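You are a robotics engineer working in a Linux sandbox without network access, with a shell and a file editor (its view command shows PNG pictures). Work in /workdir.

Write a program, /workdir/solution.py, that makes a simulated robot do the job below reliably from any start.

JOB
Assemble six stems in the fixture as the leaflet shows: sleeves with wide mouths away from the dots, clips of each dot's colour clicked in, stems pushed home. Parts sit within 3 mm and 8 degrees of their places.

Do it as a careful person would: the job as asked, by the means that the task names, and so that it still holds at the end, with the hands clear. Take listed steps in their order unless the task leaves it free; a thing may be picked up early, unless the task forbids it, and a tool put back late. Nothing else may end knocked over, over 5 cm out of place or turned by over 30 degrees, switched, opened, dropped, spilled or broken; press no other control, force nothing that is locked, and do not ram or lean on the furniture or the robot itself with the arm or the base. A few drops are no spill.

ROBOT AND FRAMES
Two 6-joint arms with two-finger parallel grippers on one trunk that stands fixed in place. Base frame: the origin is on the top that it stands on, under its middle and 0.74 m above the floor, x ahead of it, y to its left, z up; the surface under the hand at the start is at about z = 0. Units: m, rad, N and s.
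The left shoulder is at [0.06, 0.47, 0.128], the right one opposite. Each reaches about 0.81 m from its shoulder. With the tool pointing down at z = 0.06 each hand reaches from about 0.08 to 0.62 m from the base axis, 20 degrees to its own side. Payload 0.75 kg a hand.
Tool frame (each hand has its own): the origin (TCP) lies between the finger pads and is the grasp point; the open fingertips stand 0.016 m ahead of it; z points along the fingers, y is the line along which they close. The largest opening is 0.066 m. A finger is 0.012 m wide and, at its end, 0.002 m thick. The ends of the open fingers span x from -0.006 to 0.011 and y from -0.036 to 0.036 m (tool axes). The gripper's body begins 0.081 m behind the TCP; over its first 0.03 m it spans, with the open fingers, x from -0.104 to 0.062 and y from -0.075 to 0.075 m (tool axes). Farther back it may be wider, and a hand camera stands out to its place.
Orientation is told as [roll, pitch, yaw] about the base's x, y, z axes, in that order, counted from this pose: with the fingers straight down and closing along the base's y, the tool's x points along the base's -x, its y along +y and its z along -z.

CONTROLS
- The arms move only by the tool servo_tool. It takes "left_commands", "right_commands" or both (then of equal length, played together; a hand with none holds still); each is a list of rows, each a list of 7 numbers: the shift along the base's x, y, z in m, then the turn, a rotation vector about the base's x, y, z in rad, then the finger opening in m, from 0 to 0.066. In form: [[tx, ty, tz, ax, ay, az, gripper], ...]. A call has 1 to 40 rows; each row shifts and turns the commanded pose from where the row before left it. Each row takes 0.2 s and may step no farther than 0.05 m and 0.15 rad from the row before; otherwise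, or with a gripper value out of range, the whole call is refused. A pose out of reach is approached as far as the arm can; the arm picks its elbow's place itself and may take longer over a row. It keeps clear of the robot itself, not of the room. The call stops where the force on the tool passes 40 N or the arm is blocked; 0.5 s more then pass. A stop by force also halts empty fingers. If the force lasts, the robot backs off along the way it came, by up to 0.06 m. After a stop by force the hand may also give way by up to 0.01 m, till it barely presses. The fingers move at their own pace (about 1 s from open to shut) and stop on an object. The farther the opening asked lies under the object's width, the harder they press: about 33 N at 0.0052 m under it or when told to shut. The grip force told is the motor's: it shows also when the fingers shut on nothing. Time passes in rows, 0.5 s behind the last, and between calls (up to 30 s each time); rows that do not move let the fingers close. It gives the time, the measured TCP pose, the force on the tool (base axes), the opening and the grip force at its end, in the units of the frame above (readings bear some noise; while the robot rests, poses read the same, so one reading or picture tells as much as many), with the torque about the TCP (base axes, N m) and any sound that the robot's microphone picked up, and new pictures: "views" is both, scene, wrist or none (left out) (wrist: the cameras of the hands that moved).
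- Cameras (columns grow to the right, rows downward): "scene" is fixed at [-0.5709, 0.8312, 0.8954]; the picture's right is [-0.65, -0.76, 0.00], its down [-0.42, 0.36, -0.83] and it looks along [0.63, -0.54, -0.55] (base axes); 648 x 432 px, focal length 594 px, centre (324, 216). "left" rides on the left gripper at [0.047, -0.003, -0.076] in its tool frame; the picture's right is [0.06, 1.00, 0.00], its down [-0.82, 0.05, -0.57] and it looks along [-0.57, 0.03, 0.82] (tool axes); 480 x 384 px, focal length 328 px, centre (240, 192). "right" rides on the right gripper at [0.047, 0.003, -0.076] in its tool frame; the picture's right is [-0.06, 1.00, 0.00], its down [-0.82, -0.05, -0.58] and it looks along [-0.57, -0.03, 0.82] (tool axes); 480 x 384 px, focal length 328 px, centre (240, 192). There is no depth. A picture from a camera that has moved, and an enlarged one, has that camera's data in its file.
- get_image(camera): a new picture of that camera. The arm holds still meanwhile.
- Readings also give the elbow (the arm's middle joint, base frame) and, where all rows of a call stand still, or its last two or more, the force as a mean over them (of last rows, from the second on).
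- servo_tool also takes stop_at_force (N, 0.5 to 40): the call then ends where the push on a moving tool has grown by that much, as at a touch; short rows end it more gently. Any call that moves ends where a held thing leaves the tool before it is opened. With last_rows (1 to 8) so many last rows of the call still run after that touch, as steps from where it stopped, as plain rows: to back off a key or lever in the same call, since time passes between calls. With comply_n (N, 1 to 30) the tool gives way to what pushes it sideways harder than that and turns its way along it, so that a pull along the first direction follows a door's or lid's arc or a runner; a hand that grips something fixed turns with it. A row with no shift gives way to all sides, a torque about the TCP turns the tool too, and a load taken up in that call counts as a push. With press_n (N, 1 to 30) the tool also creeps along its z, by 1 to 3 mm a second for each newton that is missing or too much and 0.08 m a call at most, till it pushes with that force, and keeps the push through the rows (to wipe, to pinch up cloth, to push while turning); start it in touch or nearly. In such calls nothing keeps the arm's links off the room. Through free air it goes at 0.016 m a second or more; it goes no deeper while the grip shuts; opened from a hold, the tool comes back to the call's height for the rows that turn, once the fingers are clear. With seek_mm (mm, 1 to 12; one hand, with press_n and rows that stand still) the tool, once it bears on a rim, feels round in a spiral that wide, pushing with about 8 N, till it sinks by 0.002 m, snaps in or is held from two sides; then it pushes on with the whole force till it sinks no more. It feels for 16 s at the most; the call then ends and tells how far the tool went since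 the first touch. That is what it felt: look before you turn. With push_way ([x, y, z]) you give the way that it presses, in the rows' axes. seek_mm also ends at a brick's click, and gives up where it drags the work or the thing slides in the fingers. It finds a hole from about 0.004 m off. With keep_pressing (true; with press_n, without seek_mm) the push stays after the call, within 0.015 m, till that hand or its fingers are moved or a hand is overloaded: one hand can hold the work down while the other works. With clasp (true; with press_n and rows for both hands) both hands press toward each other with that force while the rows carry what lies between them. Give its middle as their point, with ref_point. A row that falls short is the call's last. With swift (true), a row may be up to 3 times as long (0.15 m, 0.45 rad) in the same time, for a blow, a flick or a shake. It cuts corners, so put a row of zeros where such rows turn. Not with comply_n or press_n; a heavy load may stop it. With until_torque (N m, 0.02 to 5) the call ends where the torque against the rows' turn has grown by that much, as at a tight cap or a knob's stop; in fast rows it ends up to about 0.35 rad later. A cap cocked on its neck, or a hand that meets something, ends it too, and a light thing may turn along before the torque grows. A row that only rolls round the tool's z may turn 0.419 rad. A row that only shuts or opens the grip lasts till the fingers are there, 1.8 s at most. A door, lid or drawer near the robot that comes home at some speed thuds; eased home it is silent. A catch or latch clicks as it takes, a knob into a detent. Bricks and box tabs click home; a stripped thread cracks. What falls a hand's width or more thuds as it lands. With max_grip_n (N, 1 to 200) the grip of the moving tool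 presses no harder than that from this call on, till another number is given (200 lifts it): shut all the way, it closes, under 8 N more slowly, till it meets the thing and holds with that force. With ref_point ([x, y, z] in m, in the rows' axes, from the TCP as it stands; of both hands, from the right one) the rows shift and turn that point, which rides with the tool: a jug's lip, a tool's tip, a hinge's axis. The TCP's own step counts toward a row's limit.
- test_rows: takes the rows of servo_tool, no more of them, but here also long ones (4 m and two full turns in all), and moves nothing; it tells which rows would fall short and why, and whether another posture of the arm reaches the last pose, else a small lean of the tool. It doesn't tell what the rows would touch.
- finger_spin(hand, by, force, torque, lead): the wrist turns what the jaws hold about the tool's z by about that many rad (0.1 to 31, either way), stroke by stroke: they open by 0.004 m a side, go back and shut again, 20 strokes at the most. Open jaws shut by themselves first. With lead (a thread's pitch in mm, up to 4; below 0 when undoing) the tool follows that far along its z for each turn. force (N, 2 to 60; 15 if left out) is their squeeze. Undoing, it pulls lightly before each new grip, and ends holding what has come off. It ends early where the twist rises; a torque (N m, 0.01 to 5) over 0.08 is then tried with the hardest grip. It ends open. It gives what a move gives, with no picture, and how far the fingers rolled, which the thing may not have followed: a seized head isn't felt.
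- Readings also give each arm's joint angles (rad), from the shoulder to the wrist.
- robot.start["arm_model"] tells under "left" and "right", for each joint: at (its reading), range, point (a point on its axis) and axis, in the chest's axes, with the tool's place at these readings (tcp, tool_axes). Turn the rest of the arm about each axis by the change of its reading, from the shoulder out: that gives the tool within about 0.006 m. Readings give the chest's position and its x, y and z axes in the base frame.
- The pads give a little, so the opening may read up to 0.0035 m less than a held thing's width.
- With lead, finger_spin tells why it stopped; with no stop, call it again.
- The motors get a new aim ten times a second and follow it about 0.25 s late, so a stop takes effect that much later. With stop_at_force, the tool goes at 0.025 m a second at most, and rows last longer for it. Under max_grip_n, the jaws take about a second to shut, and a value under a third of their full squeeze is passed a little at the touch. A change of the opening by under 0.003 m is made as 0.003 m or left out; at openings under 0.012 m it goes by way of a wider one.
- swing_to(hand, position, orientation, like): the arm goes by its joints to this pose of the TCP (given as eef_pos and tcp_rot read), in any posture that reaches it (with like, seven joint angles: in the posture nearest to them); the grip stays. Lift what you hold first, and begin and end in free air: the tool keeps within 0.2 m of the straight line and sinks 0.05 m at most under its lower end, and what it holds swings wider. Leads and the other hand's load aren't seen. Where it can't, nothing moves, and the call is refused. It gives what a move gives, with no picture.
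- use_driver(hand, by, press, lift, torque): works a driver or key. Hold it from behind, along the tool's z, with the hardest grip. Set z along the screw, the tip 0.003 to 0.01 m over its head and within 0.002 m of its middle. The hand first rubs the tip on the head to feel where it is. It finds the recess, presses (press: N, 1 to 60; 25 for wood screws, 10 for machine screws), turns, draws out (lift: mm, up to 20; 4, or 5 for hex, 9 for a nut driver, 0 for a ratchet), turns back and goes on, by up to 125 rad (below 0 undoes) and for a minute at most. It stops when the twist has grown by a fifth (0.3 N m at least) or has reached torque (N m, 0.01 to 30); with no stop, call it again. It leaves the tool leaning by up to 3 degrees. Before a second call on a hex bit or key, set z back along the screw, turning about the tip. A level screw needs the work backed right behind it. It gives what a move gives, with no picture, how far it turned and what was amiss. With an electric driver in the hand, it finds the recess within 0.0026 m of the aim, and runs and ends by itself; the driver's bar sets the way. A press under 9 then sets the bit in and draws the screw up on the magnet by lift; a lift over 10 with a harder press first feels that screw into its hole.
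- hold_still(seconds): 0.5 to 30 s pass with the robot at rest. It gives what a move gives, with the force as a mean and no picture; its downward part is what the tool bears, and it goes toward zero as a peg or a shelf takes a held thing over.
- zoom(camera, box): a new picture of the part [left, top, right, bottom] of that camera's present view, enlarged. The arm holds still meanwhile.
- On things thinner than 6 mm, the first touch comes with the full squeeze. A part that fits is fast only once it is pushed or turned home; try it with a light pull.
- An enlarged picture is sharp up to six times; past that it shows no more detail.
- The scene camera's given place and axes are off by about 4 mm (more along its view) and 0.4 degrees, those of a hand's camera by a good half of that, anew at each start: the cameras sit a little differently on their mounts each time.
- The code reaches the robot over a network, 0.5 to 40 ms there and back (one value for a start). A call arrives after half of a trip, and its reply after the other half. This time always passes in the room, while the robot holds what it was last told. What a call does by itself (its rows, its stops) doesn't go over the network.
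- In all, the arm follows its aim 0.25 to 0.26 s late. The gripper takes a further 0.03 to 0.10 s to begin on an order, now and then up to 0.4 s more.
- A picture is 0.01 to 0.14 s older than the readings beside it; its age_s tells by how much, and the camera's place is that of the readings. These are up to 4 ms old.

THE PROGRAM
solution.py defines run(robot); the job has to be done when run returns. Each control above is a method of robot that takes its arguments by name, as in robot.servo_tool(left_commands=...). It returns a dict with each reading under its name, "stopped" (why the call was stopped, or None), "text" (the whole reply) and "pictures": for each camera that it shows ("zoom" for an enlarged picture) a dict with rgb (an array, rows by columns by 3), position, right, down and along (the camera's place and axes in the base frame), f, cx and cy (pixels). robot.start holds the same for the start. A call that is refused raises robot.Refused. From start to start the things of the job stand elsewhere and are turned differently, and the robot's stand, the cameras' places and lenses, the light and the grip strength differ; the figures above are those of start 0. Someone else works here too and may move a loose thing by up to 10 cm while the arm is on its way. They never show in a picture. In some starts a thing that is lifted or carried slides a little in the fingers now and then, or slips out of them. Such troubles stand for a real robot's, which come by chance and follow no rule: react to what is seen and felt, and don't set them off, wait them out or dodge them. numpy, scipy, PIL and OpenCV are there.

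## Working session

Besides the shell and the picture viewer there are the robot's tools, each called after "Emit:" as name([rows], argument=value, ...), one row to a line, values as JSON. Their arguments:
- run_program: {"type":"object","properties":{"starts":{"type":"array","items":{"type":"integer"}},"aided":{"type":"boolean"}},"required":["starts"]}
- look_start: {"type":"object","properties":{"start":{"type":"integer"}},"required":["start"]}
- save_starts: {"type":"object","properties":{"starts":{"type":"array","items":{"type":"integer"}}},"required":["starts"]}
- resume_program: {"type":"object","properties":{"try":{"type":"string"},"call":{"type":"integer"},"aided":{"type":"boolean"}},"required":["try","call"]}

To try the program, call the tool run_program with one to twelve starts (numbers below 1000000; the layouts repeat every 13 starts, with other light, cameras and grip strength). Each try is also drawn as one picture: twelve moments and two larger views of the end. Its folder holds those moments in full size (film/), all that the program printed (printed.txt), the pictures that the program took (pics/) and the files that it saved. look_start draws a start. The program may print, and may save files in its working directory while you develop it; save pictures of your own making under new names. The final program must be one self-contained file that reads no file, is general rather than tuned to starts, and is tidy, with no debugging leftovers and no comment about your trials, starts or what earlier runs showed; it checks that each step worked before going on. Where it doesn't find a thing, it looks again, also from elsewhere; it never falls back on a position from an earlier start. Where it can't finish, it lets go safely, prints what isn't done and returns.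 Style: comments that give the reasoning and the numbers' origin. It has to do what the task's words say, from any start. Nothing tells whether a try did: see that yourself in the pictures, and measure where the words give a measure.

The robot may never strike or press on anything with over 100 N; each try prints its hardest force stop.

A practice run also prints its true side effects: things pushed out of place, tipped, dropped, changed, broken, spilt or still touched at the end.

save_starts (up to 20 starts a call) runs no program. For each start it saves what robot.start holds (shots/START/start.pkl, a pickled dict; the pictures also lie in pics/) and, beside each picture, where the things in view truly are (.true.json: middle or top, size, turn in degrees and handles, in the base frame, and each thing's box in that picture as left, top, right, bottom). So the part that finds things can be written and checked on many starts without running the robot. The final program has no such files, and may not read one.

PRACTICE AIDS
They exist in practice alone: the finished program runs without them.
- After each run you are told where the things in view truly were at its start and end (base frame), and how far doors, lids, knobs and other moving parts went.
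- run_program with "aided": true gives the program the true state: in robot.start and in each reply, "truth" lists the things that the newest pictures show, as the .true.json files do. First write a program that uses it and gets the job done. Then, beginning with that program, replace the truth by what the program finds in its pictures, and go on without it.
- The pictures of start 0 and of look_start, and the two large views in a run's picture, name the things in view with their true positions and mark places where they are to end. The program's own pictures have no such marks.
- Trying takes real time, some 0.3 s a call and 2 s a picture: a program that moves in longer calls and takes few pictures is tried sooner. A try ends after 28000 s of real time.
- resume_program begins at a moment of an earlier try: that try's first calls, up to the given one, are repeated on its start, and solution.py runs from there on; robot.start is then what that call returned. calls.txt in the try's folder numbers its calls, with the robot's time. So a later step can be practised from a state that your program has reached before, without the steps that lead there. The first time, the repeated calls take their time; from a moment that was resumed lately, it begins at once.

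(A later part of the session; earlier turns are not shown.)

```bash
cd /workdir; sed -n 1,330p dev/p6_job.py
```

```text
# ----------------------------------------------------------------------------- the job

UP = np.array([0, 0, 1.0])
EXACT = np.zeros(6)
HOME = 32.7         # a stem's middle along its sleeve when its collar meets the wide mouth
BORE_PLAY = 2.5     # the bore is this much wider than the stem all round, so the stem lies low
CLIP_SEAT = 12.2    # a clip's middle over the sleeve's axis once it has clicked in,
CLIP_PROUD = 3.5    # and how much higher it lies on the catches before that
TILT = 6 * DEG      # lifts a sleeve's narrow end 10 mm over its wide one, clear of the posts
TRIES = 8           # at each step
SEARCHES = 8        # of the whole table, in all


def near(seen, wanted, limits):
    return seen is not None and (np.abs(twist(inv(wanted) @ seen)) < limits).all()


class Bay:
    def __init__(self, number):
        self.number, self.x = number, bay_x(number)
        # The sleeve's narrow end, and with it the clip's roller, points to the dot.
        self.seat = shift(self.x, 0, SEAT) @ turn(z=-90 * DEG)
        self.colour = None
        self.sleeve = self.clip = self.stem = None      # the poses of the parts that are in it
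        self.clicked = self.home = False

    @property
    def pocket(self):
        """Where a clip lies before it is pressed in."""
        return self.sleeve @ shift(POCKET, 0, CLIP_SEAT + CLIP_PROUD)

    def contents(self):
        return [(kind.shape, place) for kind, place in ((SLEEVE, self.sleeve), (CLIPS.get(self.colour), self.clip), (STEM, self.stem))
                if place is not None]

    def lacks(self):
        """The steps that are still to do here."""
        return [step for step, done in (("sleeve", self.sleeve is not None), ("clip", self.clicked), ("stem", self.home)) if not done]


class Job:
    def __init__(self, robot):
        self.arms = [Arm(robot, "right"), Arm(robot, "left")]
        self.plan = Planner(self.arms)
        self.bays = [Bay(number) for number in range(6)]
        self.busy = None                    # the one arm that is not parked
        self.holds = {}                     # by a kind's name, the grasps that will fit the next one
        self.searches = 0

    # ---- getting about

    def park(self, arm):
        arm.opening = 66.0
        self.move(arm, arm.base @ hand_pose(400, np.sign(arm.pivots[0, 1]) * 430, 200))

    def move(self, arm, goal):
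        """Up, across and down."""
        for hand in self.plan.route(arm, goal):
            error = gap(arm.hand, hand)
            if norm(error[:3]) > 8 or norm(error[3:]) > 3 * DEG:
                arm.go(hand)

    def travel(self, arm, goal):
        if self.busy not in (None, arm):
            self.park(self.busy)
        self.busy = arm
        self.move(arm, goal)

    def view(self, arm, point, distance, **options):
        """A picture of this point, or None if this arm can't get one."""
        hand = self.plan.viewpoint(arm, np.array(point, float), distance, **options)
        if hand is None:
            return None
        arm.opening = 66.0
        self.travel(arm, hand)
        return arm.picture()

    def blockers(self, arm, x=0.0, reach=1.5 * PITCH, but=None):
        """The load, and the parts in the bays within reach of x, but for the one at that pose."""
        things = [(shape, place) for bay in self.bays if abs(bay.x - x) < reach for shape, place in bay.contents() if place is not but]
        return things + ([(arm.load.kind.shape, arm.hand @ arm.held)] if arm.load else [])

    def see_fixture(self, arm, picture):
        return arm.locate(picture, FIXTURE, [np.eye(4)], EXACT, self.blockers(arm, reach=np.inf)) is not None

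    def see_fitted(self, arm, picture, kind, guesses, loose, but):
        blockers = self.blockers(arm, guesses[0][0, 3], but=but) + [(FIXTURE, np.eye(4))]
        return arm.locate(picture, kind.shape, guesses, loose, blockers)

    def resee_sleeve(self, arm, picture, bay, loose):
        place = self.see_fitted(arm, picture, SLEEVE, [bay.sleeve], loose, bay.sleeve)
        if place is not None:
            bay.sleeve = place

    # ---- finding things

    def spots(self, arm):
        """Points that, seen from 380 mm, cover this arm's half of the table."""
        side = np.sign(arm.pivots[0, 1])
        return [apply(arm.base, (x, side * y, 0))
                for x, y in ((310, 200), (530, 260), (530, 440), (290, 420), (70, 250), (110, 70))]

    def find_fixture(self):
        """Make the fixture the world's origin. Both arms have to reach it, so begin between them."""
        for arm in self.arms:
            for point in [(330, 0, 0)] + self.spots(arm):
                picture = self.view(arm, point, 380)
                for patch in picture.patches(arm.camera, "grey", 295, 165, PLATE)[:3] if picture else []:
                    best = max((arm.sight(picture, FIXTURE, level(patch, 0) @ turn(z=end), spread(10, 10, 0, 0, 0, 3))
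                                for end in (0, np.pi)), key=lambda s: s.merit)
                    # The bays are all alike, so a fit that is one bay off looks nearly as good.
                    best = max((arm.sight(picture, FIXTURE, level(best.pose) @ shift(x), spread(5, 5, 0, 0, 0, 1))
                                for x in (-PITCH, 0, PITCH)), key=lambda s: s.merit)
                    if best.score > 0.5:
                        return arm, level(best.pose)
        raise Mishap("the fixture is nowhere to be seen")

    def calibrate(self, arm):
        """Show the filter the fixture from several sides, and read the dots meanwhile."""
        facing, seen = -np.sign(arm.pivots[0, 1]), 0
        for x, distance, yaw in ((0, 330, 90), (-40, 250, 30), (40, 210, 75), (-80, 220, -15)):
            picture = self.view(arm, (x, -facing * 30, BEAM), distance, yaws=facing * (yaw + np.array([0, 15])))
            if picture and self.see_fixture(arm, picture):
                seen += 1
                self.read_dots(arm, picture)
        if seen < 2:
            raise Mishap(f"the {arm.side} camera does not make out the fixture")

    def read_dots(self, arm, picture):
        disc = np.array([(x, y, 0) for x in (-4, 0, 4) for y in (-4, 0, 4)])
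        for bay, colour in product(self.bays, CLIPS):
            if picture.share(colour, apply(inv(arm.camera), disc + (bay.x, DOT_Y, PLATE))) > 0.85:
                bay.colour = colour

    def find_leaflet(self, arm):
        """It stands right behind the fixture, and the wall 40 mm behind its top. Until it is
        found, all of that strip counts as taken."""
        picture = self.view(arm, (230, 0, 60), 480, yaws=(-30, -15, 0, 15, 30))
        place = picture and arm.locate(picture, LEAFLET, [shift(175)], spread(8, 25, 0.5, 0.2, 0.5, 3))
        if place is not None:
            self.plan.room[0] = (place @ turn(y=30 * DEG), (0, -210, 0), (60, 210, 304))

    def identify(self, arm, picture, part, loose, habit=1.05):
        """The best sighting of a part near its pose, any way round and in any rest; on the rack
        it can only be upright. Where two fit about equally, it is taken to be upright, and by
        the factor `habit` to lie as it was believed to."""
        blockers = self.blockers(arm, part.pose[0, 3]) + [(FIXTURE, np.eye(4))] if part.floor is None else []
        rests = part.kind.rests[:1] if part.floor == RACK else part.kind.rests
        sightings = [(arm.sight(picture, part.kind.shape, part.ground @ turn(z=end * DEG), loose, blockers, rest),
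                      (1.1 if rest is rests[0] else 1) * (habit if rest is part.rest and not end else 1))
                     for rest in rests for end in range(0, 360, 90 if part.small else 180)]
        return max(sightings, key=lambda pair: pair[0].merit * pair[1])[0]

    def scan(self, arm, picture, kinds):
        """Add the parts of these kinds that lie about in this picture to the list."""
        plan, eye = self.plan, arm.camera[:3, 3]
        for kind in kinds:
            for patch in picture.patches(arm.camera, kind.shape.colour, kind.length, kind.width, kind.rests[0][2, 3])[:8]:
                part = Part(kind, patch, 0)
                racked = shift(*(eye - patch[:3, 3]) * RACK / (eye[2] - patch[2, 3])) @ patch
                ring = apply(inv(arm.camera) @ racked, [(15 * np.cos(a), 15 * np.sin(a), -3) for a in np.arange(16) * np.pi / 8])
                if part.small and picture.share("wood", ring) > 0.5:
                    part = Part(kind, racked, RACK)
                middle = level(part.pose, 5)[None, :3, 3]
                if min(plan.distances(arm, middle, False), clearance(middle, plan.bench[:1])) < 0:
                    continue
                best = self.identify(arm, arm.picture(part.pose[:3, 3]) if part.small else picture, part,
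                                     spread(2 + kind.length / 30, 3, 0.3, 0.5, 0.3, 1 + 200 / kind.length))
                found = Part(kind, best.pose, part.floor, best.score * best.whole)
                same = [other for other in plan.loose if other.kind is kind and
                        (np.abs(apply(inv(other.frame), found.pose[:3, 3])[:2]) < (kind.length * 0.7 + 8, 20)).all()]
                if best.score > ENOUGH and best.whole > 0.6 and all(other.score < found.score for other in same):
                    plan.loose = [other for other in plan.loose if other not in same] + [found]

    def survey(self, arm):
        for point in self.spots(arm):
            picture = self.view(arm, point, 380)
            if picture:
                self.scan(arm, picture, [SLEEVE, STEM, *CLIPS.values()])

    def look_for(self, arm, kind, point):
        picture = self.view(arm, point, 300)
        if picture:
            self.scan(arm, picture, [kind])

    def find_lost(self, arm, kind, place):
        """Look for a part that has left the fingers at this pose. Unless it turns up on the
        table, it may have come to rest on the fixture below, at any of its levels."""
        known = len(self.plan.loose)
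        self.look_for(arm, kind, place[:3, 3] * (1, 1, 0))
        if len(self.plan.loose) > known or clearance(level(place, 0)[None, :3, 3], self.plan.bench[:1])[0] > kind.length / 2:
            return
        picture = self.view(arm, level(place, SEAT)[:3, 3], 220)
        if picture and self.see_fixture(arm, picture):
            best = max((self.identify(arm, picture, Part(kind, level(place, z) @ kind.rests[0]), spread(10, 10, 4, 10, 6, 8))
                        for z in (PLATE, BEAM, POSTS, SEAT + SLEEVE_AXIS)), key=lambda sighting: sighting.merit)
            if best.score > ENOUGH:
                self.plan.loose.append(Part(kind, best.pose))

    def search(self, kind):
        """Look the table over again until a part of this kind turns up, each time from
        other viewpoints."""
        self.searches += 1
        if self.searches > SEARCHES:
            raise Mishap(f"no {kind.name} is to be found")
        offset, distance = ((0, 340), (70, 270), (-70, 270))[self.searches % 3]
        for arm in sorted(self.arms, key=lambda arm: arm is not self.busy):
            for point in self.spots(arm):
                picture = self.view(arm, point + (offset, offset / 2, 0), distance)
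                if picture:
                    self.scan(arm, picture, [kind])
                if any(part.kind is kind for part in self.plan.loose):
                    return

    def prepare(self):
        for arm in self.arms:
            self.park(arm)
        for arm in self.arms:
            if not (arm.find_mount() or self.view(arm, self.spots(arm)[0], 300) and arm.find_mount()):
                raise Mishap(f"the {arm.side} camera does not make out its fingers")
        first, fixture = self.find_fixture()
        self.plan.bench = [(np.eye(4), (-150, -100, -20), (150, 68, PLATE)), (np.eye(4), (-141, -58, 0), (141, 58, 62))]
        self.plan.room = [(shift(165) @ turn(y=30 * DEG), (0, -260, 0), (60, 260, 304)),
                          (shift(365), (0, -2000, 0), (500, 2000, 2000))]
        for arm in self.arms:
            arm.anchor(inv(fixture), spread(25, 25, 0, 0, 0, 4) if arm is first else spread(4, 4, 0, 0, 0, 1))
        for arm in sorted(self.arms, key=lambda arm: arm is not first):
            arm.base = first.base
            self.calibrate(arm)
            if arm is first:
                self.find_leaflet(arm)
            self.survey(arm)
        # The rack reaches 25 mm to each side of every clip on it.
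        self.plan.bench += [(part.ground, (-22, -26, -40), (22, 26, -3)) for part in self.plan.loose if part.floor]
        if not all(bay.colour for bay in self.bays):
            raise Mishap("the colours of the dots can't be read")

    # ---- taking a part

    def choose(self, kind):
        """A part of this kind, and the grasp and arm to fit it with, or else to move it. First
        come those that are perched or have tumbled, or lie next to the fixture, where stems
        will stick out; then the awkward ones, since the near bays leave more choice."""
        plan, options = self.plan, []
        for part in [part for part in plan.loose if part.kind is kind]:
            grasp, arm = plan.useful_grasp(part, self.holds[kind.name], 8)
            urgency = 200 * (part.floor is None) + 100 * (not part.upright) + 50 * part.handled + 30 * (np.abs(part.pose[:2, 3]) < 170).all()
            options.append((urgency + (grasp.cost if arm else -1), part, grasp, arm))
        for _, part, grasp, arm in sorted(options, key=lambda option: -option[0]):
            if arm is None:
                grasp, arm = plan.grasp(part, dict.fromkeys(self.arms, makeshifts(kind)))
            if arm:
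                return part, grasp, arm
            plan.loose.remove(part)
        return None

    def pick(self, part, grasp, arm):
        """One try at taking a part. It is looked at twice on the way down, as it may have been moved."""
        planned, rest, arm.opening = part.frame, part.rest, 66.0
        self.travel(arm, self.plan.above(arm, planned @ grasp.hand))
        # How far it may be off in height, roll and pitch. A clip's size tells little of its height.
        tilts = (0.3, 0.5, 0.3) if part.floor is not None else (0.3, 8, 8) if part.small else (2, 8, 4)
        for first in (True, False):
            picture = arm.picture(part.pose[:3, 3] if part.small else None)
            if first:
                # Among the fixture's many edges a wrong way round fits more easily by chance.
                habit = 2 if part.floor is None else 1.05
                place = arm.believe(self.identify(arm, picture, part, spread(7, 7, *tilts, 4 + 4 * part.small), habit))
            else:
                place = arm.believe(arm.sight(picture, part.kind.shape, part.frame, spread(2, 2, *tilts, 2), (), inv(part.frame) @ part.pose))
            if place is None:
                self.plan.loose.remove(part)
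                return self.find_lost(arm, part.kind, part.pose)
            part.put(place)
            if (part.rest is not rest or not near(part.frame, planned, spread(15, 15, 15, 8, 8, 8))
                    or self.plan.cost(arm, [part.frame @ grasp.hand]) == np.inf):
                return None         # to be planned anew
            if first:
                arm.go(part.frame @ grasp.hand @ shift(z=-30))
        self.close_on(part, grasp, arm)

    def close_on(self, part, grasp, arm):
        kind, hand = part.kind, part.frame @ grasp.hand
        arm.opening = grasp.opening
        arm.go(hand @ shift(z=-16), 8)
        arm.go(hand @ shift(z=-9), 8)
        arm.settle(hand @ shift(z=-9), (1.5, 3))
        if kind is STEM and part.floor == 0:
            # A thin rod's picture tells little about its height, so feel for the table.
            arm.feel(hand[:3, 2], 20)
            part.pose = shift(z=apply(arm.hand, fingers(grasp.opening))[:, 2].min() - 0.3) @ part.pose
        else:
            arm.go(hand, 8)
            arm.settle(hand, (1.5, 1.2), 2)
        arm.grip(0)
        if not (kind.fits(arm.width) if grasp.square else arm.holding):
            arm.grip(grasp.opening)
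            raise Mishap(f"the fingers did not close on the {kind.name}")
        self.plan.loose.remove(part)
        arm.take(part, pinched(inv(arm.hand) @ part.pose), grasp)
        arm.go(shift(z=16) @ arm.hand, 15)
        arm.go(self.plan.above(arm, arm.hand), 25)

    def put_down(self, arm):
        """Lay the load where it can be taken squarely."""
        part = self.plan.handy_spot(arm, self.holds[arm.load.kind.name])
        if part is None:
            raise Mishap(f"there is no room to put the {arm.load.kind.name} down")
        hand = part.pose @ inv(arm.held)
        self.travel(arm, self.plan.above(arm, hand))
        arm.go(hand @ shift(z=-20), 25)
        arm.check_grip()
        self.lower(arm, shift(z=0.5) @ hand)
        self.let_go(arm, 30)
        part.handled = True
        self.plan.loose.append(part)

    def lower(self, arm, hand):
        arm.go(shift(z=8) @ hand, 8)
        arm.go(shift(z=3) @ hand, 4)
        arm.settle(hand, (6, 1), 3)

    def fetch(self, kind, places):
        """The arm that holds a part of this kind ready for these places; it fetches one unless
        it still does. One that has given trouble twice is put down and taken afresh."""
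        self.holds[kind.name] = self.plan.holds(kind, places)
        for _ in range(16):
            arm = self.busy
```

```bash
cd /workdir; sed -n 330,600p dev/p6_job.py; cat dev/hooks.py
```

```text
            arm = self.busy
            if arm.load and arm.load.kind is kind and arm.grasp.square and arm.troubles < 2:
                return arm
            if arm.load:
                self.put_down(arm)
            choice = self.choose(kind)
            if choice:
                self.pick(*choice)
            else:
                self.search(kind)
        raise Mishap(f"no {kind.name} can be taken")

    def see_load(self, arm, picture, loose):
        arm.check_grip()
        kind, arm.held = arm.load.kind, pinched(arm.held)
        if not kind.fits(arm.width):
            arm.grasp = arm.grasp._replace(square=False)
            raise Mishap(f"the {kind.name} has turned in the fingers")
        held = arm.locate_held(picture, kind.shape, arm.follow_tip(picture) if kind is STEM else arm.held, loose)
        if held is not None:
            arm.held = held
        elif not arm.load.small:        # the fingers hide much of a clip, but it can't be far off
            raise Mishap(f"the {kind.name} can't be made out between the fingers")

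    def bring(self, arm, place, bay, height):
        """Carry the load over its place and take bearings from a row of the bay's posts."""
        arm.check_grip()
        hand = shift(z=height) @ place @ inv(arm.held)
        hands = [arm.aimed(hand, np.array([bay.x, y, POSTS])) for y in (-48, 48)]
        self.travel(arm, self.plan.easiest(arm, sorted(hands, key=lambda other: norm(gap(hand, other))) + [hand]))
        picture = arm.picture()
        if not arm.load.small:
            self.see_load(arm, picture, spread(2, 0.7, 2, 1, 4, 1.5))
        if not self.see_fixture(arm, picture):
            raise Mishap("the fixture can't be made out")
        return picture

    def let_go(self, arm, rise):
        arm.relax()
        arm.grip(arm.grasp.opening)
        arm.load = None
        arm.go(arm.hand @ shift(z=-rise), 15)

    def look_at(self, arm, point, z):
        """Open wide, rise to this height and take a picture of the point."""
        arm.opening = 66.0
        hand = raised(arm.hand, z)
        arm.go(self.plan.easiest(arm, [arm.aimed(hand, point), hand, shift(*(arm.base[:3, 1] * np.sign(arm.pivots[0, 1]) * 40)) @ hand]))
        picture = arm.picture()
        self.see_fixture(arm, picture)
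        return picture

    # ---- the sleeves

    def fit_sleeve(self, bay):
        arm = self.fetch(SLEEVE, [bay.seat, bay.seat @ shift(z=26) @ turn(y=-TILT)])
        self.bring(arm, bay.seat @ turn(y=-TILT), bay, 50)
        self.seat_sleeve(arm, bay.seat)
        self.let_go(arm, 30)
        self.check_sleeve(arm, self.look_at(arm, bay.seat[:3, 3] + 20 * arm.hand[:3, 0] * (1, 1, 0), CRUISE), bay)

    def seat_sleeve(self, arm, seat):
        """The cradle leaves 0.7 mm at the ends, less than the arm's scatter. So the wide end goes
        in first, well clear of its stops, slides up to them, and guides the narrow end down."""
        def hand_at(x, z, tilt):
            return seat @ shift(x, 0, z) @ turn(y=-tilt) @ inv(arm.held)

        for z, pace in ((27, 25), (17, 8)):
            arm.go(hand_at(4, z, TILT), pace)
        arm.settle(hand_at(4, 17, TILT), (1.8, 4), 2)
        arm.sink(hand_at(4, 8, TILT))
        for x, z, tilt in ((-2.5, 8, TILT), (-2, 3.5, TILT / 2), (-1.5, -1.5, 0), (-1.5, -2.5, 0)):
            arm.go(hand_at(x, z, tilt), 3, touching=True)
            if not tilt and arm.hand[2, 3] - hand_at(0, 0, 0)[2, 3] < 1.5:
                return
        if arm.hand[2, 3] - hand_at(0, 0, 0)[2, 3] > 2.5:
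            raise Mishap("the sleeve is caught on the posts")

    def check_sleeve(self, arm, picture, bay):
        place = self.see_fitted(arm, picture, SLEEVE, [bay.seat @ turn(x=roll * DEG) for roll in (0, -30, 30)],
                                spread(1.5, 1.5, 1.5, 8, 2, 2), bay.sleeve)
        if not near(place, bay.seat, spread(2, 2, 2.5, 6, 2.5, 2.5)):
            bay.sleeve, bay.home = None, False
            self.plan.loose.append(Part(SLEEVE, bay.seat if place is None else place))
            raise Mishap("the sleeve does not sit in its cradle")
        bay.sleeve = place

    # ---- the clips

    def fit_clip(self, bay):
        kind = CLIPS[bay.colour]
        arm = self.fetch(kind, [shift(z=z) @ bay.pocket for z in (0, 20)])
        self.resee_sleeve(arm, self.bring(arm, bay.pocket, bay, 32), bay, spread(0.7, 0.7, 0.3, 1.5, 0.3, 0.5))
        arm.sounds = ""
        self.lay_clip(arm, bay)
        clip = self.see_clip(arm, bay)
        if near(clip, bay.pocket, spread(2.3, 2, 4.5, 12, 12, 10)):
            if "snap" in arm.sounds or self.press(arm, clip):
                bay.clip, bay.clicked = bay.pocket @ shift(z=-CLIP_PROUD), True
                return
            arm.grip(kind.opening)
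            clip = self.see_clip(arm, bay)
        if clip is None:
            self.find_lost(arm, kind, bay.pocket)
        else:
            self.plan.loose.append(Part(kind, clip))
        raise Mishap("the clip has not clicked in")

    def lay_clip(self, arm, bay):
        """The pocket leaves 1 mm all round. The clip is set down firmly, lest it drop and hop."""
        for z in (15, 8):
            arm.go(shift(z=z) @ bay.pocket @ inv(arm.held), 15)
        picture = arm.picture()
        self.see_load(arm, picture, spread(0.5, 0.3, 0.8, 1, 2, 1))
        self.resee_sleeve(arm, picture, bay, spread(0.5, 0.5, 0.3, 1, 0.3, 0.3))
        hand = bay.pocket @ inv(arm.held)
        arm.sink(shift(z=4) @ hand)
        arm.settle(shift(z=3) @ hand, (0.8, 2.5))
        arm.sink(shift(z=-3) @ hand, touching=True)
        self.let_go(arm, 14)

    def see_clip(self, arm, bay):
        picture = arm.picture()
        self.resee_sleeve(arm, picture, bay, spread(0.7, 0.7, 0.3, 2, 0.3, 0.5))
        guess = bay.pocket @ shift(z=-CLIP_PROUD * ("snap" in arm.sounds))
        return arm.locate(picture, CLIPS[bay.colour].shape, [guess, guess @ turn(z=np.pi)], spread(2, 1.5, 0.5, 6, 6, 6))

    def press(self, arm, clip):
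        """Press on the clip with the shut fingertips, 4 N more at a time, until it clicks. In
        the grip it would only slide."""
        hand = arm.hand
        corner = max(((x, 0, 0) for x in (-5, 5)), key=lambda c: -apply(hand, c)[2])
        corner = np.array(corner) * min(1, abs(hand[2, 0]) / 0.1)
        hand = shift(*(apply(clip, (0, 0, CLIP_MIDDLE)) - apply(hand, corner))) @ hand
        arm.grip(0)
        arm.go(shift(z=5) @ hand, 8)
        arm.settle(shift(z=4) @ hand, (1.2, 2.5), 2)
        arm.sink(shift(z=-1) @ hand)
        for _ in range(7):
            if "snap" not in arm.sounds:
                arm.lean(-4 * UP)
        arm.go(shift(z=25) @ arm.hand, 15)
        return "snap" in arm.sounds

    # ---- the stems

    def fit_stem(self, bay):
        if bay.stem is None:
            self.thread(bay)
        self.push_home(self.arms[1], bay)

    def thread(self, bay):
        def stem_at(tip):
            # Aim 1 mm high: a sleeve that is lifted falls back, one that is pressed is levered out.
            return level(bay.sleeve) @ shift(tip - 108, 0, 1)

        arm = self.fetch(STEM, [shift(z=20) @ stem_at(70), stem_at(-90)])
        # The fingers stop 15 mm short of the sleeve's mouth.
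        last = min(85, -66 + 108 - inv(arm.held)[0, 3])
        self.resee_sleeve(arm, self.bring(arm, stem_at(last), bay, 50), bay, spread(0.7, 0.7, 0.3, 1.5, 0.3, 0.5))
        arm.go(shift(z=30) @ stem_at(-95) @ inv(arm.held))
        arm.go(stem_at(-80) @ inv(arm.held), 15)
        for _ in range(3):
            arm.go(stem_at(-68) @ inv(arm.held), 15)
            picture = arm.picture()
            self.see_load(arm, picture, spread(1, 0.5, 0.7, 1, 1, 0.7))
            self.resee_sleeve(arm, picture, bay, spread(0.5, 0.5, 0.3, 1, 0.3, 0.3))
            if norm(apply(inv(stem_at(-68)) @ arm.hand @ arm.held, (108, 0, 0))[1:]) < 4:
                break
        # Only ever forwards: a joint that turns back makes the hand swerve. The steps are
        # short at the mouth, so that a miss is felt before it pushes hard.
        for tip in np.r_[-60, -53, -46, np.linspace(-38, last, 9)]:
            arm.go(stem_at(tip) @ inv(arm.held), 8)
            lag = -(inv(stem_at(tip)) @ arm.hand @ arm.held)[0, 3]
            if lag > 5 and tip < 50:
                for back in np.arange(tip - lag - 12, -90, -15):
                    arm.go(stem_at(back) @ inv(arm.held), 8)
                raise Mishap("the stem is stuck")
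        bay.stem = arm.hand @ arm.held
        self.let_go(arm, 18)

    def push_home(self, arm, bay):
        """Push the head with the fingers' front edges, which leaves the stem free to follow the
        bore. Leaning back by 20 degrees makes these edges upright."""
        axis = level(bay.sleeve)
        head = apply(inv(axis) @ bay.stem, (-108, 0, 0))[0]

        def hand_at(x, z=-9):
            return axis @ hand_pose(x, 0, z, 0, -20 * DEG)

        if arm is not self.busy or norm(gap(arm.hand, hand_at(head))[:3]) > 120:
            self.travel(arm, self.plan.above(arm, hand_at(head - 32)))
        arm.opening = 6.0
        arm.go(hand_at(head - 32, 14))
        for x in np.linspace(min(head - 22, -100), -88, max(int((-88 - head) / 15), 0) + 3):
            arm.go(hand_at(x), 8)
        forwards = axis[:3, 0]
        arm.feel(forwards, 18)
        arm.lean(10 * forwards)
        arm.go(hand_at(-100, 0), 10)
        arm.go(hand_at(-100, 25), 15)
        bay.stem = axis @ shift(HOME, 0, -BORE_PLAY)
        picture = self.look_at(arm, apply(axis, (-55, 0, 0)), CRUISE)
        self.check_sleeve(arm, picture, bay)
        home = level(bay.sleeve) @ shift(HOME, 0, -BORE_PLAY)
        place = self.see_fitted(arm, picture, STEM, [home], spread(4, 1, 0.3, 8, 0.2, 1), bay.stem)
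        if not near(place, home, spread(2, 2.5, 2.5, 7, 4, 4)):
            bay.stem = home @ shift(-60) if place is None else place
            raise Mishap("the stem is not home")
        bay.home = True
        self.plan.bench.append((home, (-108, -9, -40), (108, 9, 7)))

    # ---- the whole

    def recover(self):
        """Get the hand into free air, and see where a lost part has got to."""
        arm, lost = self.busy, None
        if arm.load and not arm.holding:
            lost, arm.load = (arm.load.kind, arm.hand @ arm.held), None
        arm.troubles += 1
        arm.go(self.plan.above(arm, arm.hand), 20)
        if lost:
            self.find_lost(arm, *lost)

    def attempt(self, goal, bay):
        """Do this step in this bay, and before it any earlier one that has come undone."""
        steps, mishap = {"sleeve": self.fit_sleeve, "clip": self.fit_clip, "stem": self.fit_stem}, None
        for _ in range(TRIES):
            try:
                if mishap:
                    self.recover()
                while goal in bay.lacks():
                    steps[bay.lacks()[0]](bay)
                return
            except Mishap as error:
                mishap = error
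                print(f"Bay {bay.number + 1}: {mishap}.")
        raise Mishap(f"bay {bay.number + 1} can't be finished")

    def run(self):
        """The leaflet's order: the nearest bay whole, then five sleeves, five clips, five stems."""
        self.prepare()
        first, *others = self.bays
        for bays in ([first], others):
            for goal, bay in product(("sleeve", "clip", "stem"), bays):
                self.attempt(goal, bay)
        self.park(self.busy)


def run(robot):
    try:
        Job(robot).run()
    except Mishap as mishap:
        print(f"Not done: {mishap}.")

# ============================== development hooks
import pickle, time, sys, os, warnings
warnings.simplefilter('ignore')
np.set_printoptions(suppress=True, linewidth=220, precision=2)
_log = open('log.txt', 'a', buffering=1)
_raw = open('raw.pkl', 'ab')
DBG = dict(calls=0, pics=0, clock=0, truth=None, save=True)
def log(*a): print(f"[{DBG['calls']} {DBG['clock']:.0f}s]", *a, file=_log)
def fmt(T):
    e = Rotation.from_matrix(T[:3, :3]).as_euler('xyz') / DEG
    return f"({T[0,3]:.1f},{T[1,3]:.1f},{T[2,3]:.1f}|{e[0]:.1f},{e[1]:.1f},{e[2]:.1f})"
def fmh(T): return fmt(T @ pose(DOWN))
class Spy:
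    def __init__(s, r): pickle.dump({a: b for a, b in r.start.items() if a != 'pictures'}, open('start.pkl', 'wb')); s.r = r; s.start = r.start; s.Refused = r.Refused
    def __getattr__(s, n):
        f = getattr(s.r, n)
        def g(**k):
            if n == 'servo_tool': flush_pics()
            DBG['calls'] += 1; r = f(**k); DBG['clock'] = r.get('clock', DBG['clock'])
            if r.get('truth'): DBG['truth'] = r['truth']
            if n == 'servo_tool':
                pickle.dump((DBG['calls'], k, {a: b for a, b in r.items() if a not in ('pictures', 'truth', 'text')}), _raw); _raw.flush()
                h = 'left' if 'left_commands' in k else 'right'; rows = np.array(k[h + '_commands'])
                ex = {a: b for a, b in r.items() if not (a.startswith(('left_', 'right_', 'chest', 'stops so', 'stopped in')) or a.endswith('z of') or a in ('clock', 'text', 'pictures', 'truth', 'arm_model') or b is None)}
                more = [l for l in r['text'].split('\n') if l and not l.startswith(('left', 'right', 'chest', 'clock', 'truth', 'heard', 'stop'))]
                if more: ex['text'] = more
                log(' ', h[0], len(rows), (rows[:, :3].sum(0) * 1000).round(1), f"g{rows[-1,6]*1000:.0f}", {a: b for a, b in k.items() if 'commands' not in a and a != 'views'} or '', '->', (np.array(r[h + '_eef_pos']) * 1000).round(1), 'F', r[h + '_force'], f"w{r[h+'_gripper_width']*1000:.1f}", ex or '')
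            return r
        return g
_pinit = Picture.__init__
def _pi(s, data):
    _pinit(s, data); DBG['pics'] += 1; s.n = DBG['calls']; s.data = data; s.ms = []; s.truth = DBG['truth']
Picture.__init__ = _pi
_minit = Match.__init__
NAMES = {id(FIXTURE): 'fix', id(SLEEVE.shape): 'sleeve', id(STEM.shape): 'stem', id(LEAFLET): 'leaf', **{id(k.shape): 'clip' for k in CLIPS.values()}}
def _mi(s, picture, shape, guess, cov, blockers=()):
    t = time.time(); _minit(s, picture, shape, guess, cov, blockers); name = NAMES.get(id(shape), 'other')
    d = twist(inv(guess) @ s.pose); d[3:] /= DEG
    picture.ms.append(dict(name=name, colour=shape.colour, guess=guess, cov=cov, pose=s.pose, score=s.score, merit=s.merit, blockers=[(NAMES.get(id(a)), b) for a, b in blockers], px=s._view(s.pose)[0]))
    log(f"   match {name} pic{picture.n} score {s.score:.2f} n {s.seen} d {d.round(1)} wh {s.whole:.2f} m {s.merit:.3g} {time.time()-t:.2f}s")
    if picture not in PENDING: PENDING.append(picture)
PENDING = []
def flush_pics():
    while PENDING:
        picture = PENDING.pop()
        if not DBG['save']: continue
        over = cv2.resize(cv2.convertScaleAbs(picture.rgb, alpha=1.35), None, fx=2, fy=2, interpolation=cv2.INTER_CUBIC)
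        for m in picture.ms:
            if any(o['name'] == m['name'] and o['merit'] > m['merit'] and norm(o['pose'][:3, 3] - m['pose'][:3, 3]) < 30 for o in picture.ms): continue
            px = m['px']
            for u in ((px[picture.shows(px)] + .5) * 2 - .5).round().astype(int): over[u[1]:u[1] + 2, u[0]:u[0] + 2] = dict(fix=(0, 255, 255), sleeve=(255, 255, 0)).get(m['name'], (255, 255, 255))
        os.makedirs('o', exist_ok=True); cv2.imwrite(f'o/{picture.n}.jpg', over[..., ::-1])
        pickle.dump(dict(data={k: v for k, v in picture.data.items() if k != 'rgb'}, png=cv2.imencode('.png', picture.rgb)[1], free=np.packbits(picture.free), ms=[{k: v for k, v in m.items() if k != 'px'} for m in picture.ms], arm=getattr(picture, 'arm', None), truth=picture.truth), open(f'o/{picture.n}.pkl', 'wb'))
Match.__init__ = _mi
_apic = Arm.picture
def _ap(s, *a, **k):
    p = _apic(s, *a, **k); p.arm = dict(side=s.side, hand=s.hand, mount=s.mount, q=s.q, width=s.width, base=s.base); return p
Arm.picture = _ap
def snap(arm, name, box=None):
    r = arm.robot.get_image(camera=arm.side) if box is None else arm.robot.zoom(camera=arm.side, box=box)
    cv2.imwrite(name + '.png', list(r['pictures'].values())[0]['rgb'][..., ::-1])
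def truth(kind): return [t for t in DBG['truth'] if kind in t['name']]
def brief(kind): return [(t['centre'], t['yaw'], t['tilt'], t['foot_top_z']) for t in truth(kind) if t['centre'][2] > 0.028]
def tpose(t): return shift(*np.array(t['centre']) * 1000) @ turn(z=t['yaw'] * DEG)
GLOB = dict(FIXTURE=FIXTURE, SLEEVE=SLEEVE, STEM=STEM, **{'c' + k: v for k, v in CLIPS.items()})
GLOB.update({f'{k}r{i}': r for k, v in list(GLOB.items()) if k != 'FIXTURE' for i, r in enumerate(v.rests)})
CLS = dict(Bay=Bay, Picture=Picture, Job=Job, Arm=Arm, Planner=Planner, Part=Part, Grasp=Grasp)
def _flat(o, seen):
    for k, v in GLOB.items():
        if o is v: return ('#g', k)
    if isinstance(o, Spy): return ('#r',)
    if isinstance(o, Grasp): return ('#t', [_flat(v, seen) for v in o])
    if isinstance(o, Picture): return ('#o', 'Picture', id(o), {k: ('#v', getattr(o, k)) for k in ('f', 'centre', 'size')})
    if type(o).__name__ in CLS:
        if id(o) in seen: return ('#ref', id(o))
        seen.add(id(o)); return ('#o', type(o).__name__, id(o), {k: _flat(v, seen) for k, v in o.__dict__.items()})
    if isinstance(o, dict): return ('#d', [(_flat(k, seen), _flat(v, seen)) for k, v in o.items()])
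    if isinstance(o, (list, tuple)): return ('#l' if isinstance(o, list) else '#u', [_flat(v, seen) for v in o])
    return ('#v', o)
def _unflat(f, robot, seen):
    u = lambda x: _unflat(x, robot, seen); t = f[0]
    if t == '#g': return GLOB[f[1]]
    if t == '#r': return robot
    if t == '#t': return Grasp(*map(u, f[1]))
    if t == '#ref': return seen[f[1]]
    if t == '#o':
        o = seen[f[2]] = CLS[f[1]].__new__(CLS[f[1]]); o.__dict__.update({k: u(v) for k, v in f[3].items()}); return o
    if t == '#d': return {u(k): u(v) for k, v in f[1]}
    if t == '#l': return [u(v) for v in f[1]]
    if t == '#u': return tuple(u(v) for v in f[1])
    return f[1]
def save_job(job, name):
    os.makedirs('ck', exist_ok=True); pickle.dump((_flat(job, set()), DBG['calls']), open(f'ck/{name}.pkl', 'wb')); log('CHECKPOINT', name, DBG['calls'])
def load_job(robot, f):
    d, DBG['calls'] = pickle.load(open(f, 'rb')); old = _unflat(d, robot, {})
    job = Job(robot); fresh = job.arms; job.__dict__.update(old.__dict__)
    for a, b in zip(job.arms, fresh):
        a.__dict__.update({k: v for k, v in b.__dict__.items() if k not in a.__dict__}); a._note(robot.start)
    return job
def wrap(cls, name, before=None, after=None):
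    f = getattr(cls, name)
    def g(*a, **k):
        if before: before(*a, **k)
        r = f(*a, **k)
        if after: after(r, *a, **k)
        return r
    setattr(cls, name, g)
T0 = time.time()
def _loc(r, a, p, shape, guesses, *b, **k):
    log('  located', NAMES.get(id(shape)), 'NONE' if r is None else fmt(r), 'hand', fmh(a.hand))
wrap(Arm, 'believe', after=lambda r, a, s: log('  located', 'NONE' if r is None else fmt(r), f'score {s.score:.2f}', 'hand', fmh(a.hand)))
wrap(Arm, 'locate_held', after=lambda r, a, p, shape, guess, *b, **k: log('  held', fmt(pose(DOWN) @ guess), '->', 'NONE' if r is None else fmt(pose(DOWN) @ r)))
wrap(Arm, 'go', after=lambda r, a, h, *b, **k: log('  go', fmh(h), 'off', gap(h, a.hand)[:3].round(1)))
wrap(Arm, 'lean', after=lambda r, a, e: log('  lean', e.round(0), fmh(a.hand)))
wrap(Arm, 'feel', after=lambda r, a, *b, **k: log('  felt', r, fmh(a.hand)))
wrap(Job, 'scan', after=lambda r, j, *b: log(' known', [(p.kind.name, p.pose[:2, 3].round().astype(int).tolist(), int(heading(p.ground) / DEG), int(np.arccos(p.rest[2, 2]) / DEG), round(float(p.score), 2)) for p in j.plan.loose]))
wrap(Job, 'prepare', after=lambda r, j: log('PREPARED', ''.join(b.colour[0] for b in j.bays), len(j.plan.loose), fmt(inv(j.arms[0].base)), fmt(inv(j.arms[1].base)), [(p.kind.name[:2], *p.pose[:3, 3].round().astype(int).tolist(), round(float(p.score), 2)) for p in j.plan.loose]))
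wrap(Job, 'choose', after=lambda r, j, *b: log(' CHOSE', r and (r[0].kind.name, fmt(r[0].pose), r[2].side, round(float(r[1].cost), 1), fmh(r[1].hand), 'square' if r[1].square else 'SHUNT')))
def _att(j, step, bay, *b):
    save_job(j, f'{step}{bay.number}'); log('STEP', step, bay.number, f'real {time.time()-T0:.0f}s')
wrap(Job, 'attempt', before=_att)
_merr = Mishap.__init__
def _mm(s, *a): _merr(s, *a); log('MISHAP', *a); DBG['mishap'] = True
Mishap.__init__ = _mm
def allthings(robot):
    r = robot.get_image(camera='scene'); cv2.imwrite(f"scene{DBG['calls']}.jpg", r['pictures']['scene']['rgb'][..., ::-1])
    return [(''.join(w[:3] for w in t['name'].split()[-2:]), [int(round(v * 1000)) for v in t['centre']], t['yaw'], t['tilt']) for t in r.get('truth') or []]
def _rec(j, *b):
    if DBG['truth']: log('TRUTH', allthings(j.busy.robot))
wrap(Job, 'recover', before=_rec)
wrap(Job, 'run', after=lambda r, j: DBG['truth'] and log('FINAL', allthings(j.busy.robot)))
def _chk(r, j, a, p, bay):
    if DBG['truth']: log('  TRUE', [(t['name'].split()[-1], [int(round(v * 1000)) for v in t['centre']], t['yaw'], t['tilt']) for t in DBG['truth'] if t['centre'][2] > 0.028 and abs(t['centre'][0] * 1000 - apply(inv(a.base), (bay.x, 0, 0))[0]) < 24])
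wrap(Job, 'check_sleeve', after=_chk)
_run = run
def run(robot):
    try: main(Spy(robot))
    finally: flush_pics(); log('END', f'real {time.time()-T0:.0f}s')
main = _run
```

```bash
cd /workdir; cat dev/p2_vision.py
```

```text
# ----------------------------------------------------------------------------- pictures

FAINT = 0.03        # a slope of 3 % per pixel is half believed to be an edge: thrice the grain

# Colours as log(red / green), log(blue / green). They lie at least 0.28 apart, and a
# camera's cast shifts them by less than 0.1.
PALETTE = {"grey": (0, -0.03), "table": (-0.2, -0.22), "wood": (0.24, -0.36), "orange": (0.6, -0.66),
           "red": (0.75, -0.1), "green": (-0.52, -0.44), "blue": (-0.33, 0.42)}


class Picture:
    """A hand camera's picture. Points given to it are in the camera's own frame."""

    def __init__(self, data):
        self.rgb = np.asarray(data["rgb"])
        self.f = data["f"]
        self.centre = np.array([data["cx"], data["cy"]]) - 0.5
        self.size = np.array(self.rgb.shape[1::-1])
        # In logarithms a contrast does not depend on how bright the light is; the offset
        # keeps the grain of dark parts from counting as contrast.
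        self.log = cv2.GaussianBlur(np.log(self.rgb.astype(np.float32) + 20), (0, 0), 0.7)
        self.free = np.ones(self.rgb.shape[:2], np.uint8)
        self._maps = self._colours = None

    def project(self, points):
        return points[..., :2] / np.maximum(points[..., 2:], 1) * self.f + self.centre

    def rays(self, pixels):
        flat = (np.asarray(pixels, float) - self.centre) / self.f
        return np.concatenate([flat, np.ones_like(flat[..., :1])], -1)

    def cover(self, polygon):
        """Leave out what lies behind this polygon, and 3 px of blur round it."""
        corners = np.round(self.project(polygon)).astype(np.int32)
        cv2.fillPoly(self.free, [corners], 0)
        cv2.polylines(self.free, [corners], True, 0, 6)

    def shows(self, pixels):
        i = np.clip(np.round(pixels).astype(int), 0, self.size - 1)
        return (i > 2).all(-1) & (i < self.size - 3).all(-1) & (self.free[i[..., 1], i[..., 0]] > 0)

    def colours(self):
        """For each pixel, the index of the nearest colour of the palette."""
        if self._colours is None:
            log = np.log(cv2.GaussianBlur(self.rgb.astype(np.float32), (0, 0), 1.0) + 10)
            tint = log[..., [0, 2]] - log[..., 1:2]
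            self._colours = ((tint[:, :, None] - np.float32(list(PALETTE.values()))) ** 2).sum(3).argmin(2)
        return self._colours

    def share(self, colour, points):
        """What share of these points shows this colour; 0 if hardly any is in view."""
        pixels = self.project(points)
        u, v = np.round(pixels[self.shows(pixels)]).astype(int).T
        return float(np.mean(self.colours()[v, u] == list(PALETTE).index(colour))) if len(u) > len(points) / 4 else 0.0

    def overlap(self, colour, pixels):
        """Intersection over union of these pixels' hull and this colour's patch round it."""
        hull = cv2.convexHull(np.float32(pixels))[:, 0]
        middle = (hull.min(0) + hull.max(0)) / 2
        inner, outer = (cv2.fillPoly(np.zeros_like(self.free), [np.int32(np.round(middle + scale * (hull - middle)))], 1) & self.free
                        for scale in (1, 2))
        patch = outer & (self.colours() == list(PALETTE).index(colour))
        return (inner & patch).sum() / ((inner | patch).sum() + 1)

    def patches(self, camera, colour, length, width, height):
        """Poses in the world, best first, where a level rectangle of this size has this
        colour and its surroundings have not. Which end is which is left open."""
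        like = self.colours() == list(PALETTE).index(colour)
        layers = np.dstack([like * self.free, self.free]).astype(np.float32)
        distance = (height - camera[2, 3]) / camera[2, 2]
        cell = max(distance / 200, min(width / 6, 5))
        count = int(2.2 * distance / cell)
        lens = np.array([[self.f, 0, self.centre[0]], [0, self.f, self.centre[1]], [0, 0, 1]])
        margin = min(0.45 * width + 2, 10)
        boxes = [(int((length + m) / cell) | 1, int((width + m) / cell) | 1) for m in (0, 2 * margin, 4 * margin)]
        found = []
        for yaw in np.linspace(0, np.pi, int(np.clip(2.5 * length / width, 16, 72)), endpoint=False):
            plane = shift(*apply(camera, (0, 0, distance))) @ turn(z=yaw) @ shift(-count * cell / 2, -count * cell / 2)
            warp = lens @ (inv(camera) @ plane)[:3, [0, 1, 3]] * [cell, cell, 1]
            flat = cv2.warpPerspective(layers, warp, (count, count), flags=cv2.WARP_INVERSE_MAP | cv2.INTER_LINEAR)
            inner, middle, outer = (cv2.boxFilter(flat, -1, box, normalize=False, borderType=cv2.BORDER_CONSTANT)
                                    for box in boxes)
            ring, in_view = outer - middle, inner[..., 1] / np.prod(boxes[0])
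            score = (inner[..., 0] / (inner[..., 1] + 1e-3) - ring[..., 0] / (ring[..., 1] + 1e-3)) * np.sqrt(np.abs(in_view))
            score = cv2.GaussianBlur(score * (in_view > 0.5), (0, 0), 0.6)
            for v, u in np.argwhere((score > 0.45) & (score >= cv2.dilate(score, np.ones(boxes[0][::-1])))):
                found.append((score[v, u], plane @ shift(u * cell, v * cell)))
        kept = []
        for _, T in sorted(found, key=lambda item: -item[0]):
            if not any((np.abs(apply(inv(other), T[:3, 3])[:2]) < (0.6 * length, width + 4)).all() for other in kept):
                kept.append(T)
        return kept

    def edge_maps(self):
        """For eight directions, how surely each pixel lies on an edge with that normal."""
        if self._maps is None:
            gx, gy = cv2.Sobel(self.log, -1, 1, 0) / 8, cv2.Sobel(self.log, -1, 0, 1) / 8
            xx, xy, yy = (gx * gx).mean(2), (gx * gy).mean(2), (gy * gy).mean(2)
            self._maps = []
            for a in np.arange(8) * np.pi / 4:
                swing = (xx - yy) / 2 * np.float32(np.cos(a)) + xy * np.float32(np.sin(a))
                across, along = (np.sqrt(np.maximum((xx + yy) / 2 + s * swing, 0)) for s in (1, -1))
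                excess = np.maximum(across - along, 0) ** 2
                self._maps.append(excess / (excess + np.float32(FAINT ** 2)) * self.free)
        return self._maps

    def nearest_edges(self, pixels, normals, sigma):
        """How far along each normal the likeliest edge lies, and how likely it is."""
        reach = np.ceil(2.5 * sigma) + 1
        steps = np.arange(-reach - 1, reach + 1.01, 0.5)
        line = pixels[:, None] + normals[:, None] * steps[:, None]
        beside = normals[:, None, ::-1] * [-1, 1]
        profile = sum(cv2.remap(self.log, (line + s * beside).astype(np.float32), None, cv2.INTER_LINEAR,
                                borderMode=cv2.BORDER_REPLICATE) for s in (-1.5, 0, 1.5)) / 3
        slope = np.sqrt((((profile[:, 4:] - profile[:, :-4]) / 2) ** 2).mean(2))
        before, here, after = slope[:, :-2], slope[:, 1:-1], slope[:, 2:]
        offsets = steps[3:-3] + 0.25 * (before - after) / np.minimum(before - 2 * here + after, -1e-9)
        peaks = (here >= before) & (here > after) & (here > FAINT / 3) & self.shows(line[:, 3:-3])
        likely = peaks * here ** 2 / (here ** 2 + FAINT ** 2) * np.exp(-0.5 * (offsets / sigma).clip(-9, 9) ** 2)
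        best = np.arange(len(pixels)), likely.argmax(1)
        return np.where(likely[best] > 0, offsets[best], 0), likely[best]


class Match:
    """Fits a shape's edges to a picture, starting from a guess of its pose in the camera.

    The guess comes with a covariance along the shape's own axes. Blockers are other things
    (shape, pose in the camera) that may hide parts of it. Afterwards `pose` is the result,
    `information` what the picture alone tells about it, `score` the share of the edges in
    view that are there, `seen` their number and `whole` their share of all that face the camera."""

    def __init__(self, picture, shape, guess, covariance, blockers=()):
        self.picture, self.shape, self.blockers = picture, shape, blockers
        self.guess, self.covariance = guess, covariance
        self.pose, self.information = guess, np.zeros((6, 6))
        self.score, self.seen, self.whole, self.merit = 0.0, 0, 0.0, -np.inf
        for start, sigma in self._starts():
            self._refine(start, sigma)

    def _unblocked(self, points):
        keep = points[:, 2] > 20
        for shape, place in self.blockers:
            keep &= ~shape.hides(apply(inv(place), points), inv(place)[:3, 3], 0.7)
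        return keep

    def _view(self, T):
        """The edge points in sight: pixels, normals, and the pixels' derivatives by a twist."""
        edges = self.shape.edges(inv(T)[:3, 3])
        edges = edges[self._unblocked(apply(T, edges[:, :3]))]
        points = apply(T, edges[:, :3])
        pixels = self.picture.project(points)
        lens = np.concatenate([np.tile(np.eye(2), (len(points), 1, 1)), -points[:, :2, None] / points[:, 2:, None]], 2)
        by_shift = lens @ T[:3, :3] * (self.picture.f / points[:, 2, None, None])
        tangents = (by_shift @ edges[:, 3:, None])[..., 0]
        normals = tangents[:, ::-1] * [1, -1] / (np.linalg.norm(tangents, axis=1, keepdims=True) + 1e-9)
        return pixels, normals, np.concatenate([by_shift, np.cross(edges[:, None, :3], by_shift)], 2)

    def _starts(self):
        """Where the guess is looser than an edge search can span, try a grid of poses within
        2.5 sigma, each at every shift in the picture, and start from the best few."""
        pixels, normals, slopes = self._view(self.guess)
        inside = self.picture.shows(pixels)
        if inside.sum() < 10:
            return []
        root = np.linalg.cholesky(self.covariance)
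        slopes = slopes[inside] @ root
        across = (normals[inside, None] @ slopes)[:, 0]
        if norm(across) / np.sqrt(len(across)) < 1.2:
            return [(self.guess, 2.0)]
        shifting = slopes.mean(0)
        others = np.linalg.svd(shifting)[2][2:].T
        _, sizes, modes = np.linalg.svd(across @ others / np.sqrt(len(across)), full_matrices=False)
        pitch = 2.0
        while np.prod(2 * np.floor(2.5 * sizes / pitch) + 1) > 130:
            pitch *= 1.1
        axes = [np.arange(-np.floor(2.5 * s / pitch), np.floor(2.5 * s / pitch) + 1) * pitch / max(s, 1e-9) for s in sizes]
        grid = np.stack(np.meshgrid(*axes), -1).reshape(-1, 4)
        grid = grid[np.linalg.norm(grid, axis=1) < 3] @ modes @ others.T
        reach = int(min(3 * np.linalg.norm(shifting, axis=1).max() + 2, 60))
        maps = [np.pad(cv2.GaussianBlur(m, (0, 0), 0.5 * pitch), 2 * reach) for m in self.picture.edge_maps()]
        moves = np.stack(np.meshgrid(*[np.arange(-reach, reach + 1)] * 2), -1) @ np.linalg.pinv(shifting).T
        found = []
        for deviation in grid:
            pixels, normals, _ = self._view(self.guess @ untwist(root @ deviation))
            kinds = np.round(np.arctan2(normals[:, 1], normals[:, 0]) * 8 / np.pi).astype(int) % 8
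            near = ((pixels > -reach) & (pixels < self.picture.size + reach - 1)).all(1)
            stride = near.sum() // 250 + 1
            votes = np.zeros(moves.shape[:2], np.float32)
            for (u, v), kind in zip(np.round(pixels[near][::stride]).astype(int) + reach, kinds[near][::stride]):
                votes += maps[kind][v:v + 2 * reach + 1, u:u + 2 * reach + 1]
            votes *= stride * np.exp(-0.01 * ((moves + deviation) ** 2).sum(2))
            best = np.unravel_index(votes.argmax(), votes.shape)
            found.append((votes[best], deviation + moves[best]))
        found.sort(key=lambda item: -item[0])
        return [(self.guess @ untwist(root @ deviation), 1.2 * pitch) for _, deviation in found[:4]]

    def _refine(self, T, first_sigma):
        """Gauss-Newton steps on the edges' offsets, with an ever narrower search."""
        # A seventh unknown is how many pixels fatter shade and blur make the thing look,
        # lest that be taken for its being nearer.
        stiffness, fat = block_diag(np.linalg.inv(self.covariance), 1 / 0.5 ** 2), 0.0
        for sigma in np.r_[np.geomspace(first_sigma, 1.0, 6), 1.0, 1.0]:
            outline, normals, slopes = self._view(T)
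            inside = self.picture.shows(outline)
            if inside.sum() < 10:
                return
            pixels, normals = outline[inside], normals[inside]
            outward = np.sign(((pixels - pixels.mean(0)) * normals).sum(1))
            offsets, likely = self.picture.nearest_edges(pixels + fat * outward[:, None] * normals, normals, sigma)
            rows = np.c_[(normals[:, None] @ slopes[inside])[:, 0], outward]
            deviation, step = np.r_[twist(inv(self.guess) @ T), fat], np.zeros(7)
            # Neighbouring points err alike, so together they count as 40 at most, of 0.4 px each.
            trust = likely * min(1, 40 / len(rows)) / 0.4 ** 2
            for _ in range(3):
                weights = trust / (1 + ((offsets - rows @ step) / (0.7 * sigma)) ** 2)
                normal = rows.T * weights @ rows
                step = np.linalg.solve(normal + stiffness, rows.T @ (weights * offsets) - stiffness @ deviation)
            T, fat = T @ untwist(step[:6]), fat + step[6]
        information = normal[:6, :6] - np.outer(normal[6, :6], normal[6, :6]) / (normal[6, 6] + stiffness[6, 6])
        # A clip's edges are much the same from all sides, so its colour has to decide.
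        score, weight = likely.mean(), len(likely)
        if self.shape.faces:
            score, weight = score * self._likeness(T), self.picture.overlap(self.shape.colour, outline) ** 3
        merit = weight * score ** 2 * np.exp(-0.005 * deviation @ stiffness @ deviation)
        if merit > self.merit:
            self.pose, self.information, self.merit = T, information, merit
            self.score, self.seen, self.whole = score, len(likely), inside.mean()

    def _likeness(self, T):
        """From 0 to 1, how well the colour and the shades of the faces in sight fit."""
        eye, samples, misfits = inv(T)[:3, 3], [], []
        for normal, face in self.shape.faces:
            points = apply(T, face[:, :3])
            pixels = self.picture.project(points)
            keep = self.picture.shows(pixels) & self._unblocked(points)
            if normal @ eye > 0.45 * norm(eye) and keep.sum() > 3:
                u, v = np.round(pixels[keep]).astype(int).T
                misfit = self.picture.log[v, u].mean(1) - face[keep, 3]
                samples += list(points[keep])
                misfits += list(misfit - misfit.mean())
        if not samples:
            return 0.0
        # Shadows and gloss alone make a misfit of about 0.15.
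        return self.picture.share(self.shape.colour, np.array(samples)) / (1 + (max(np.std(misfits) - 0.15, 0) / 0.2) ** 2)
```

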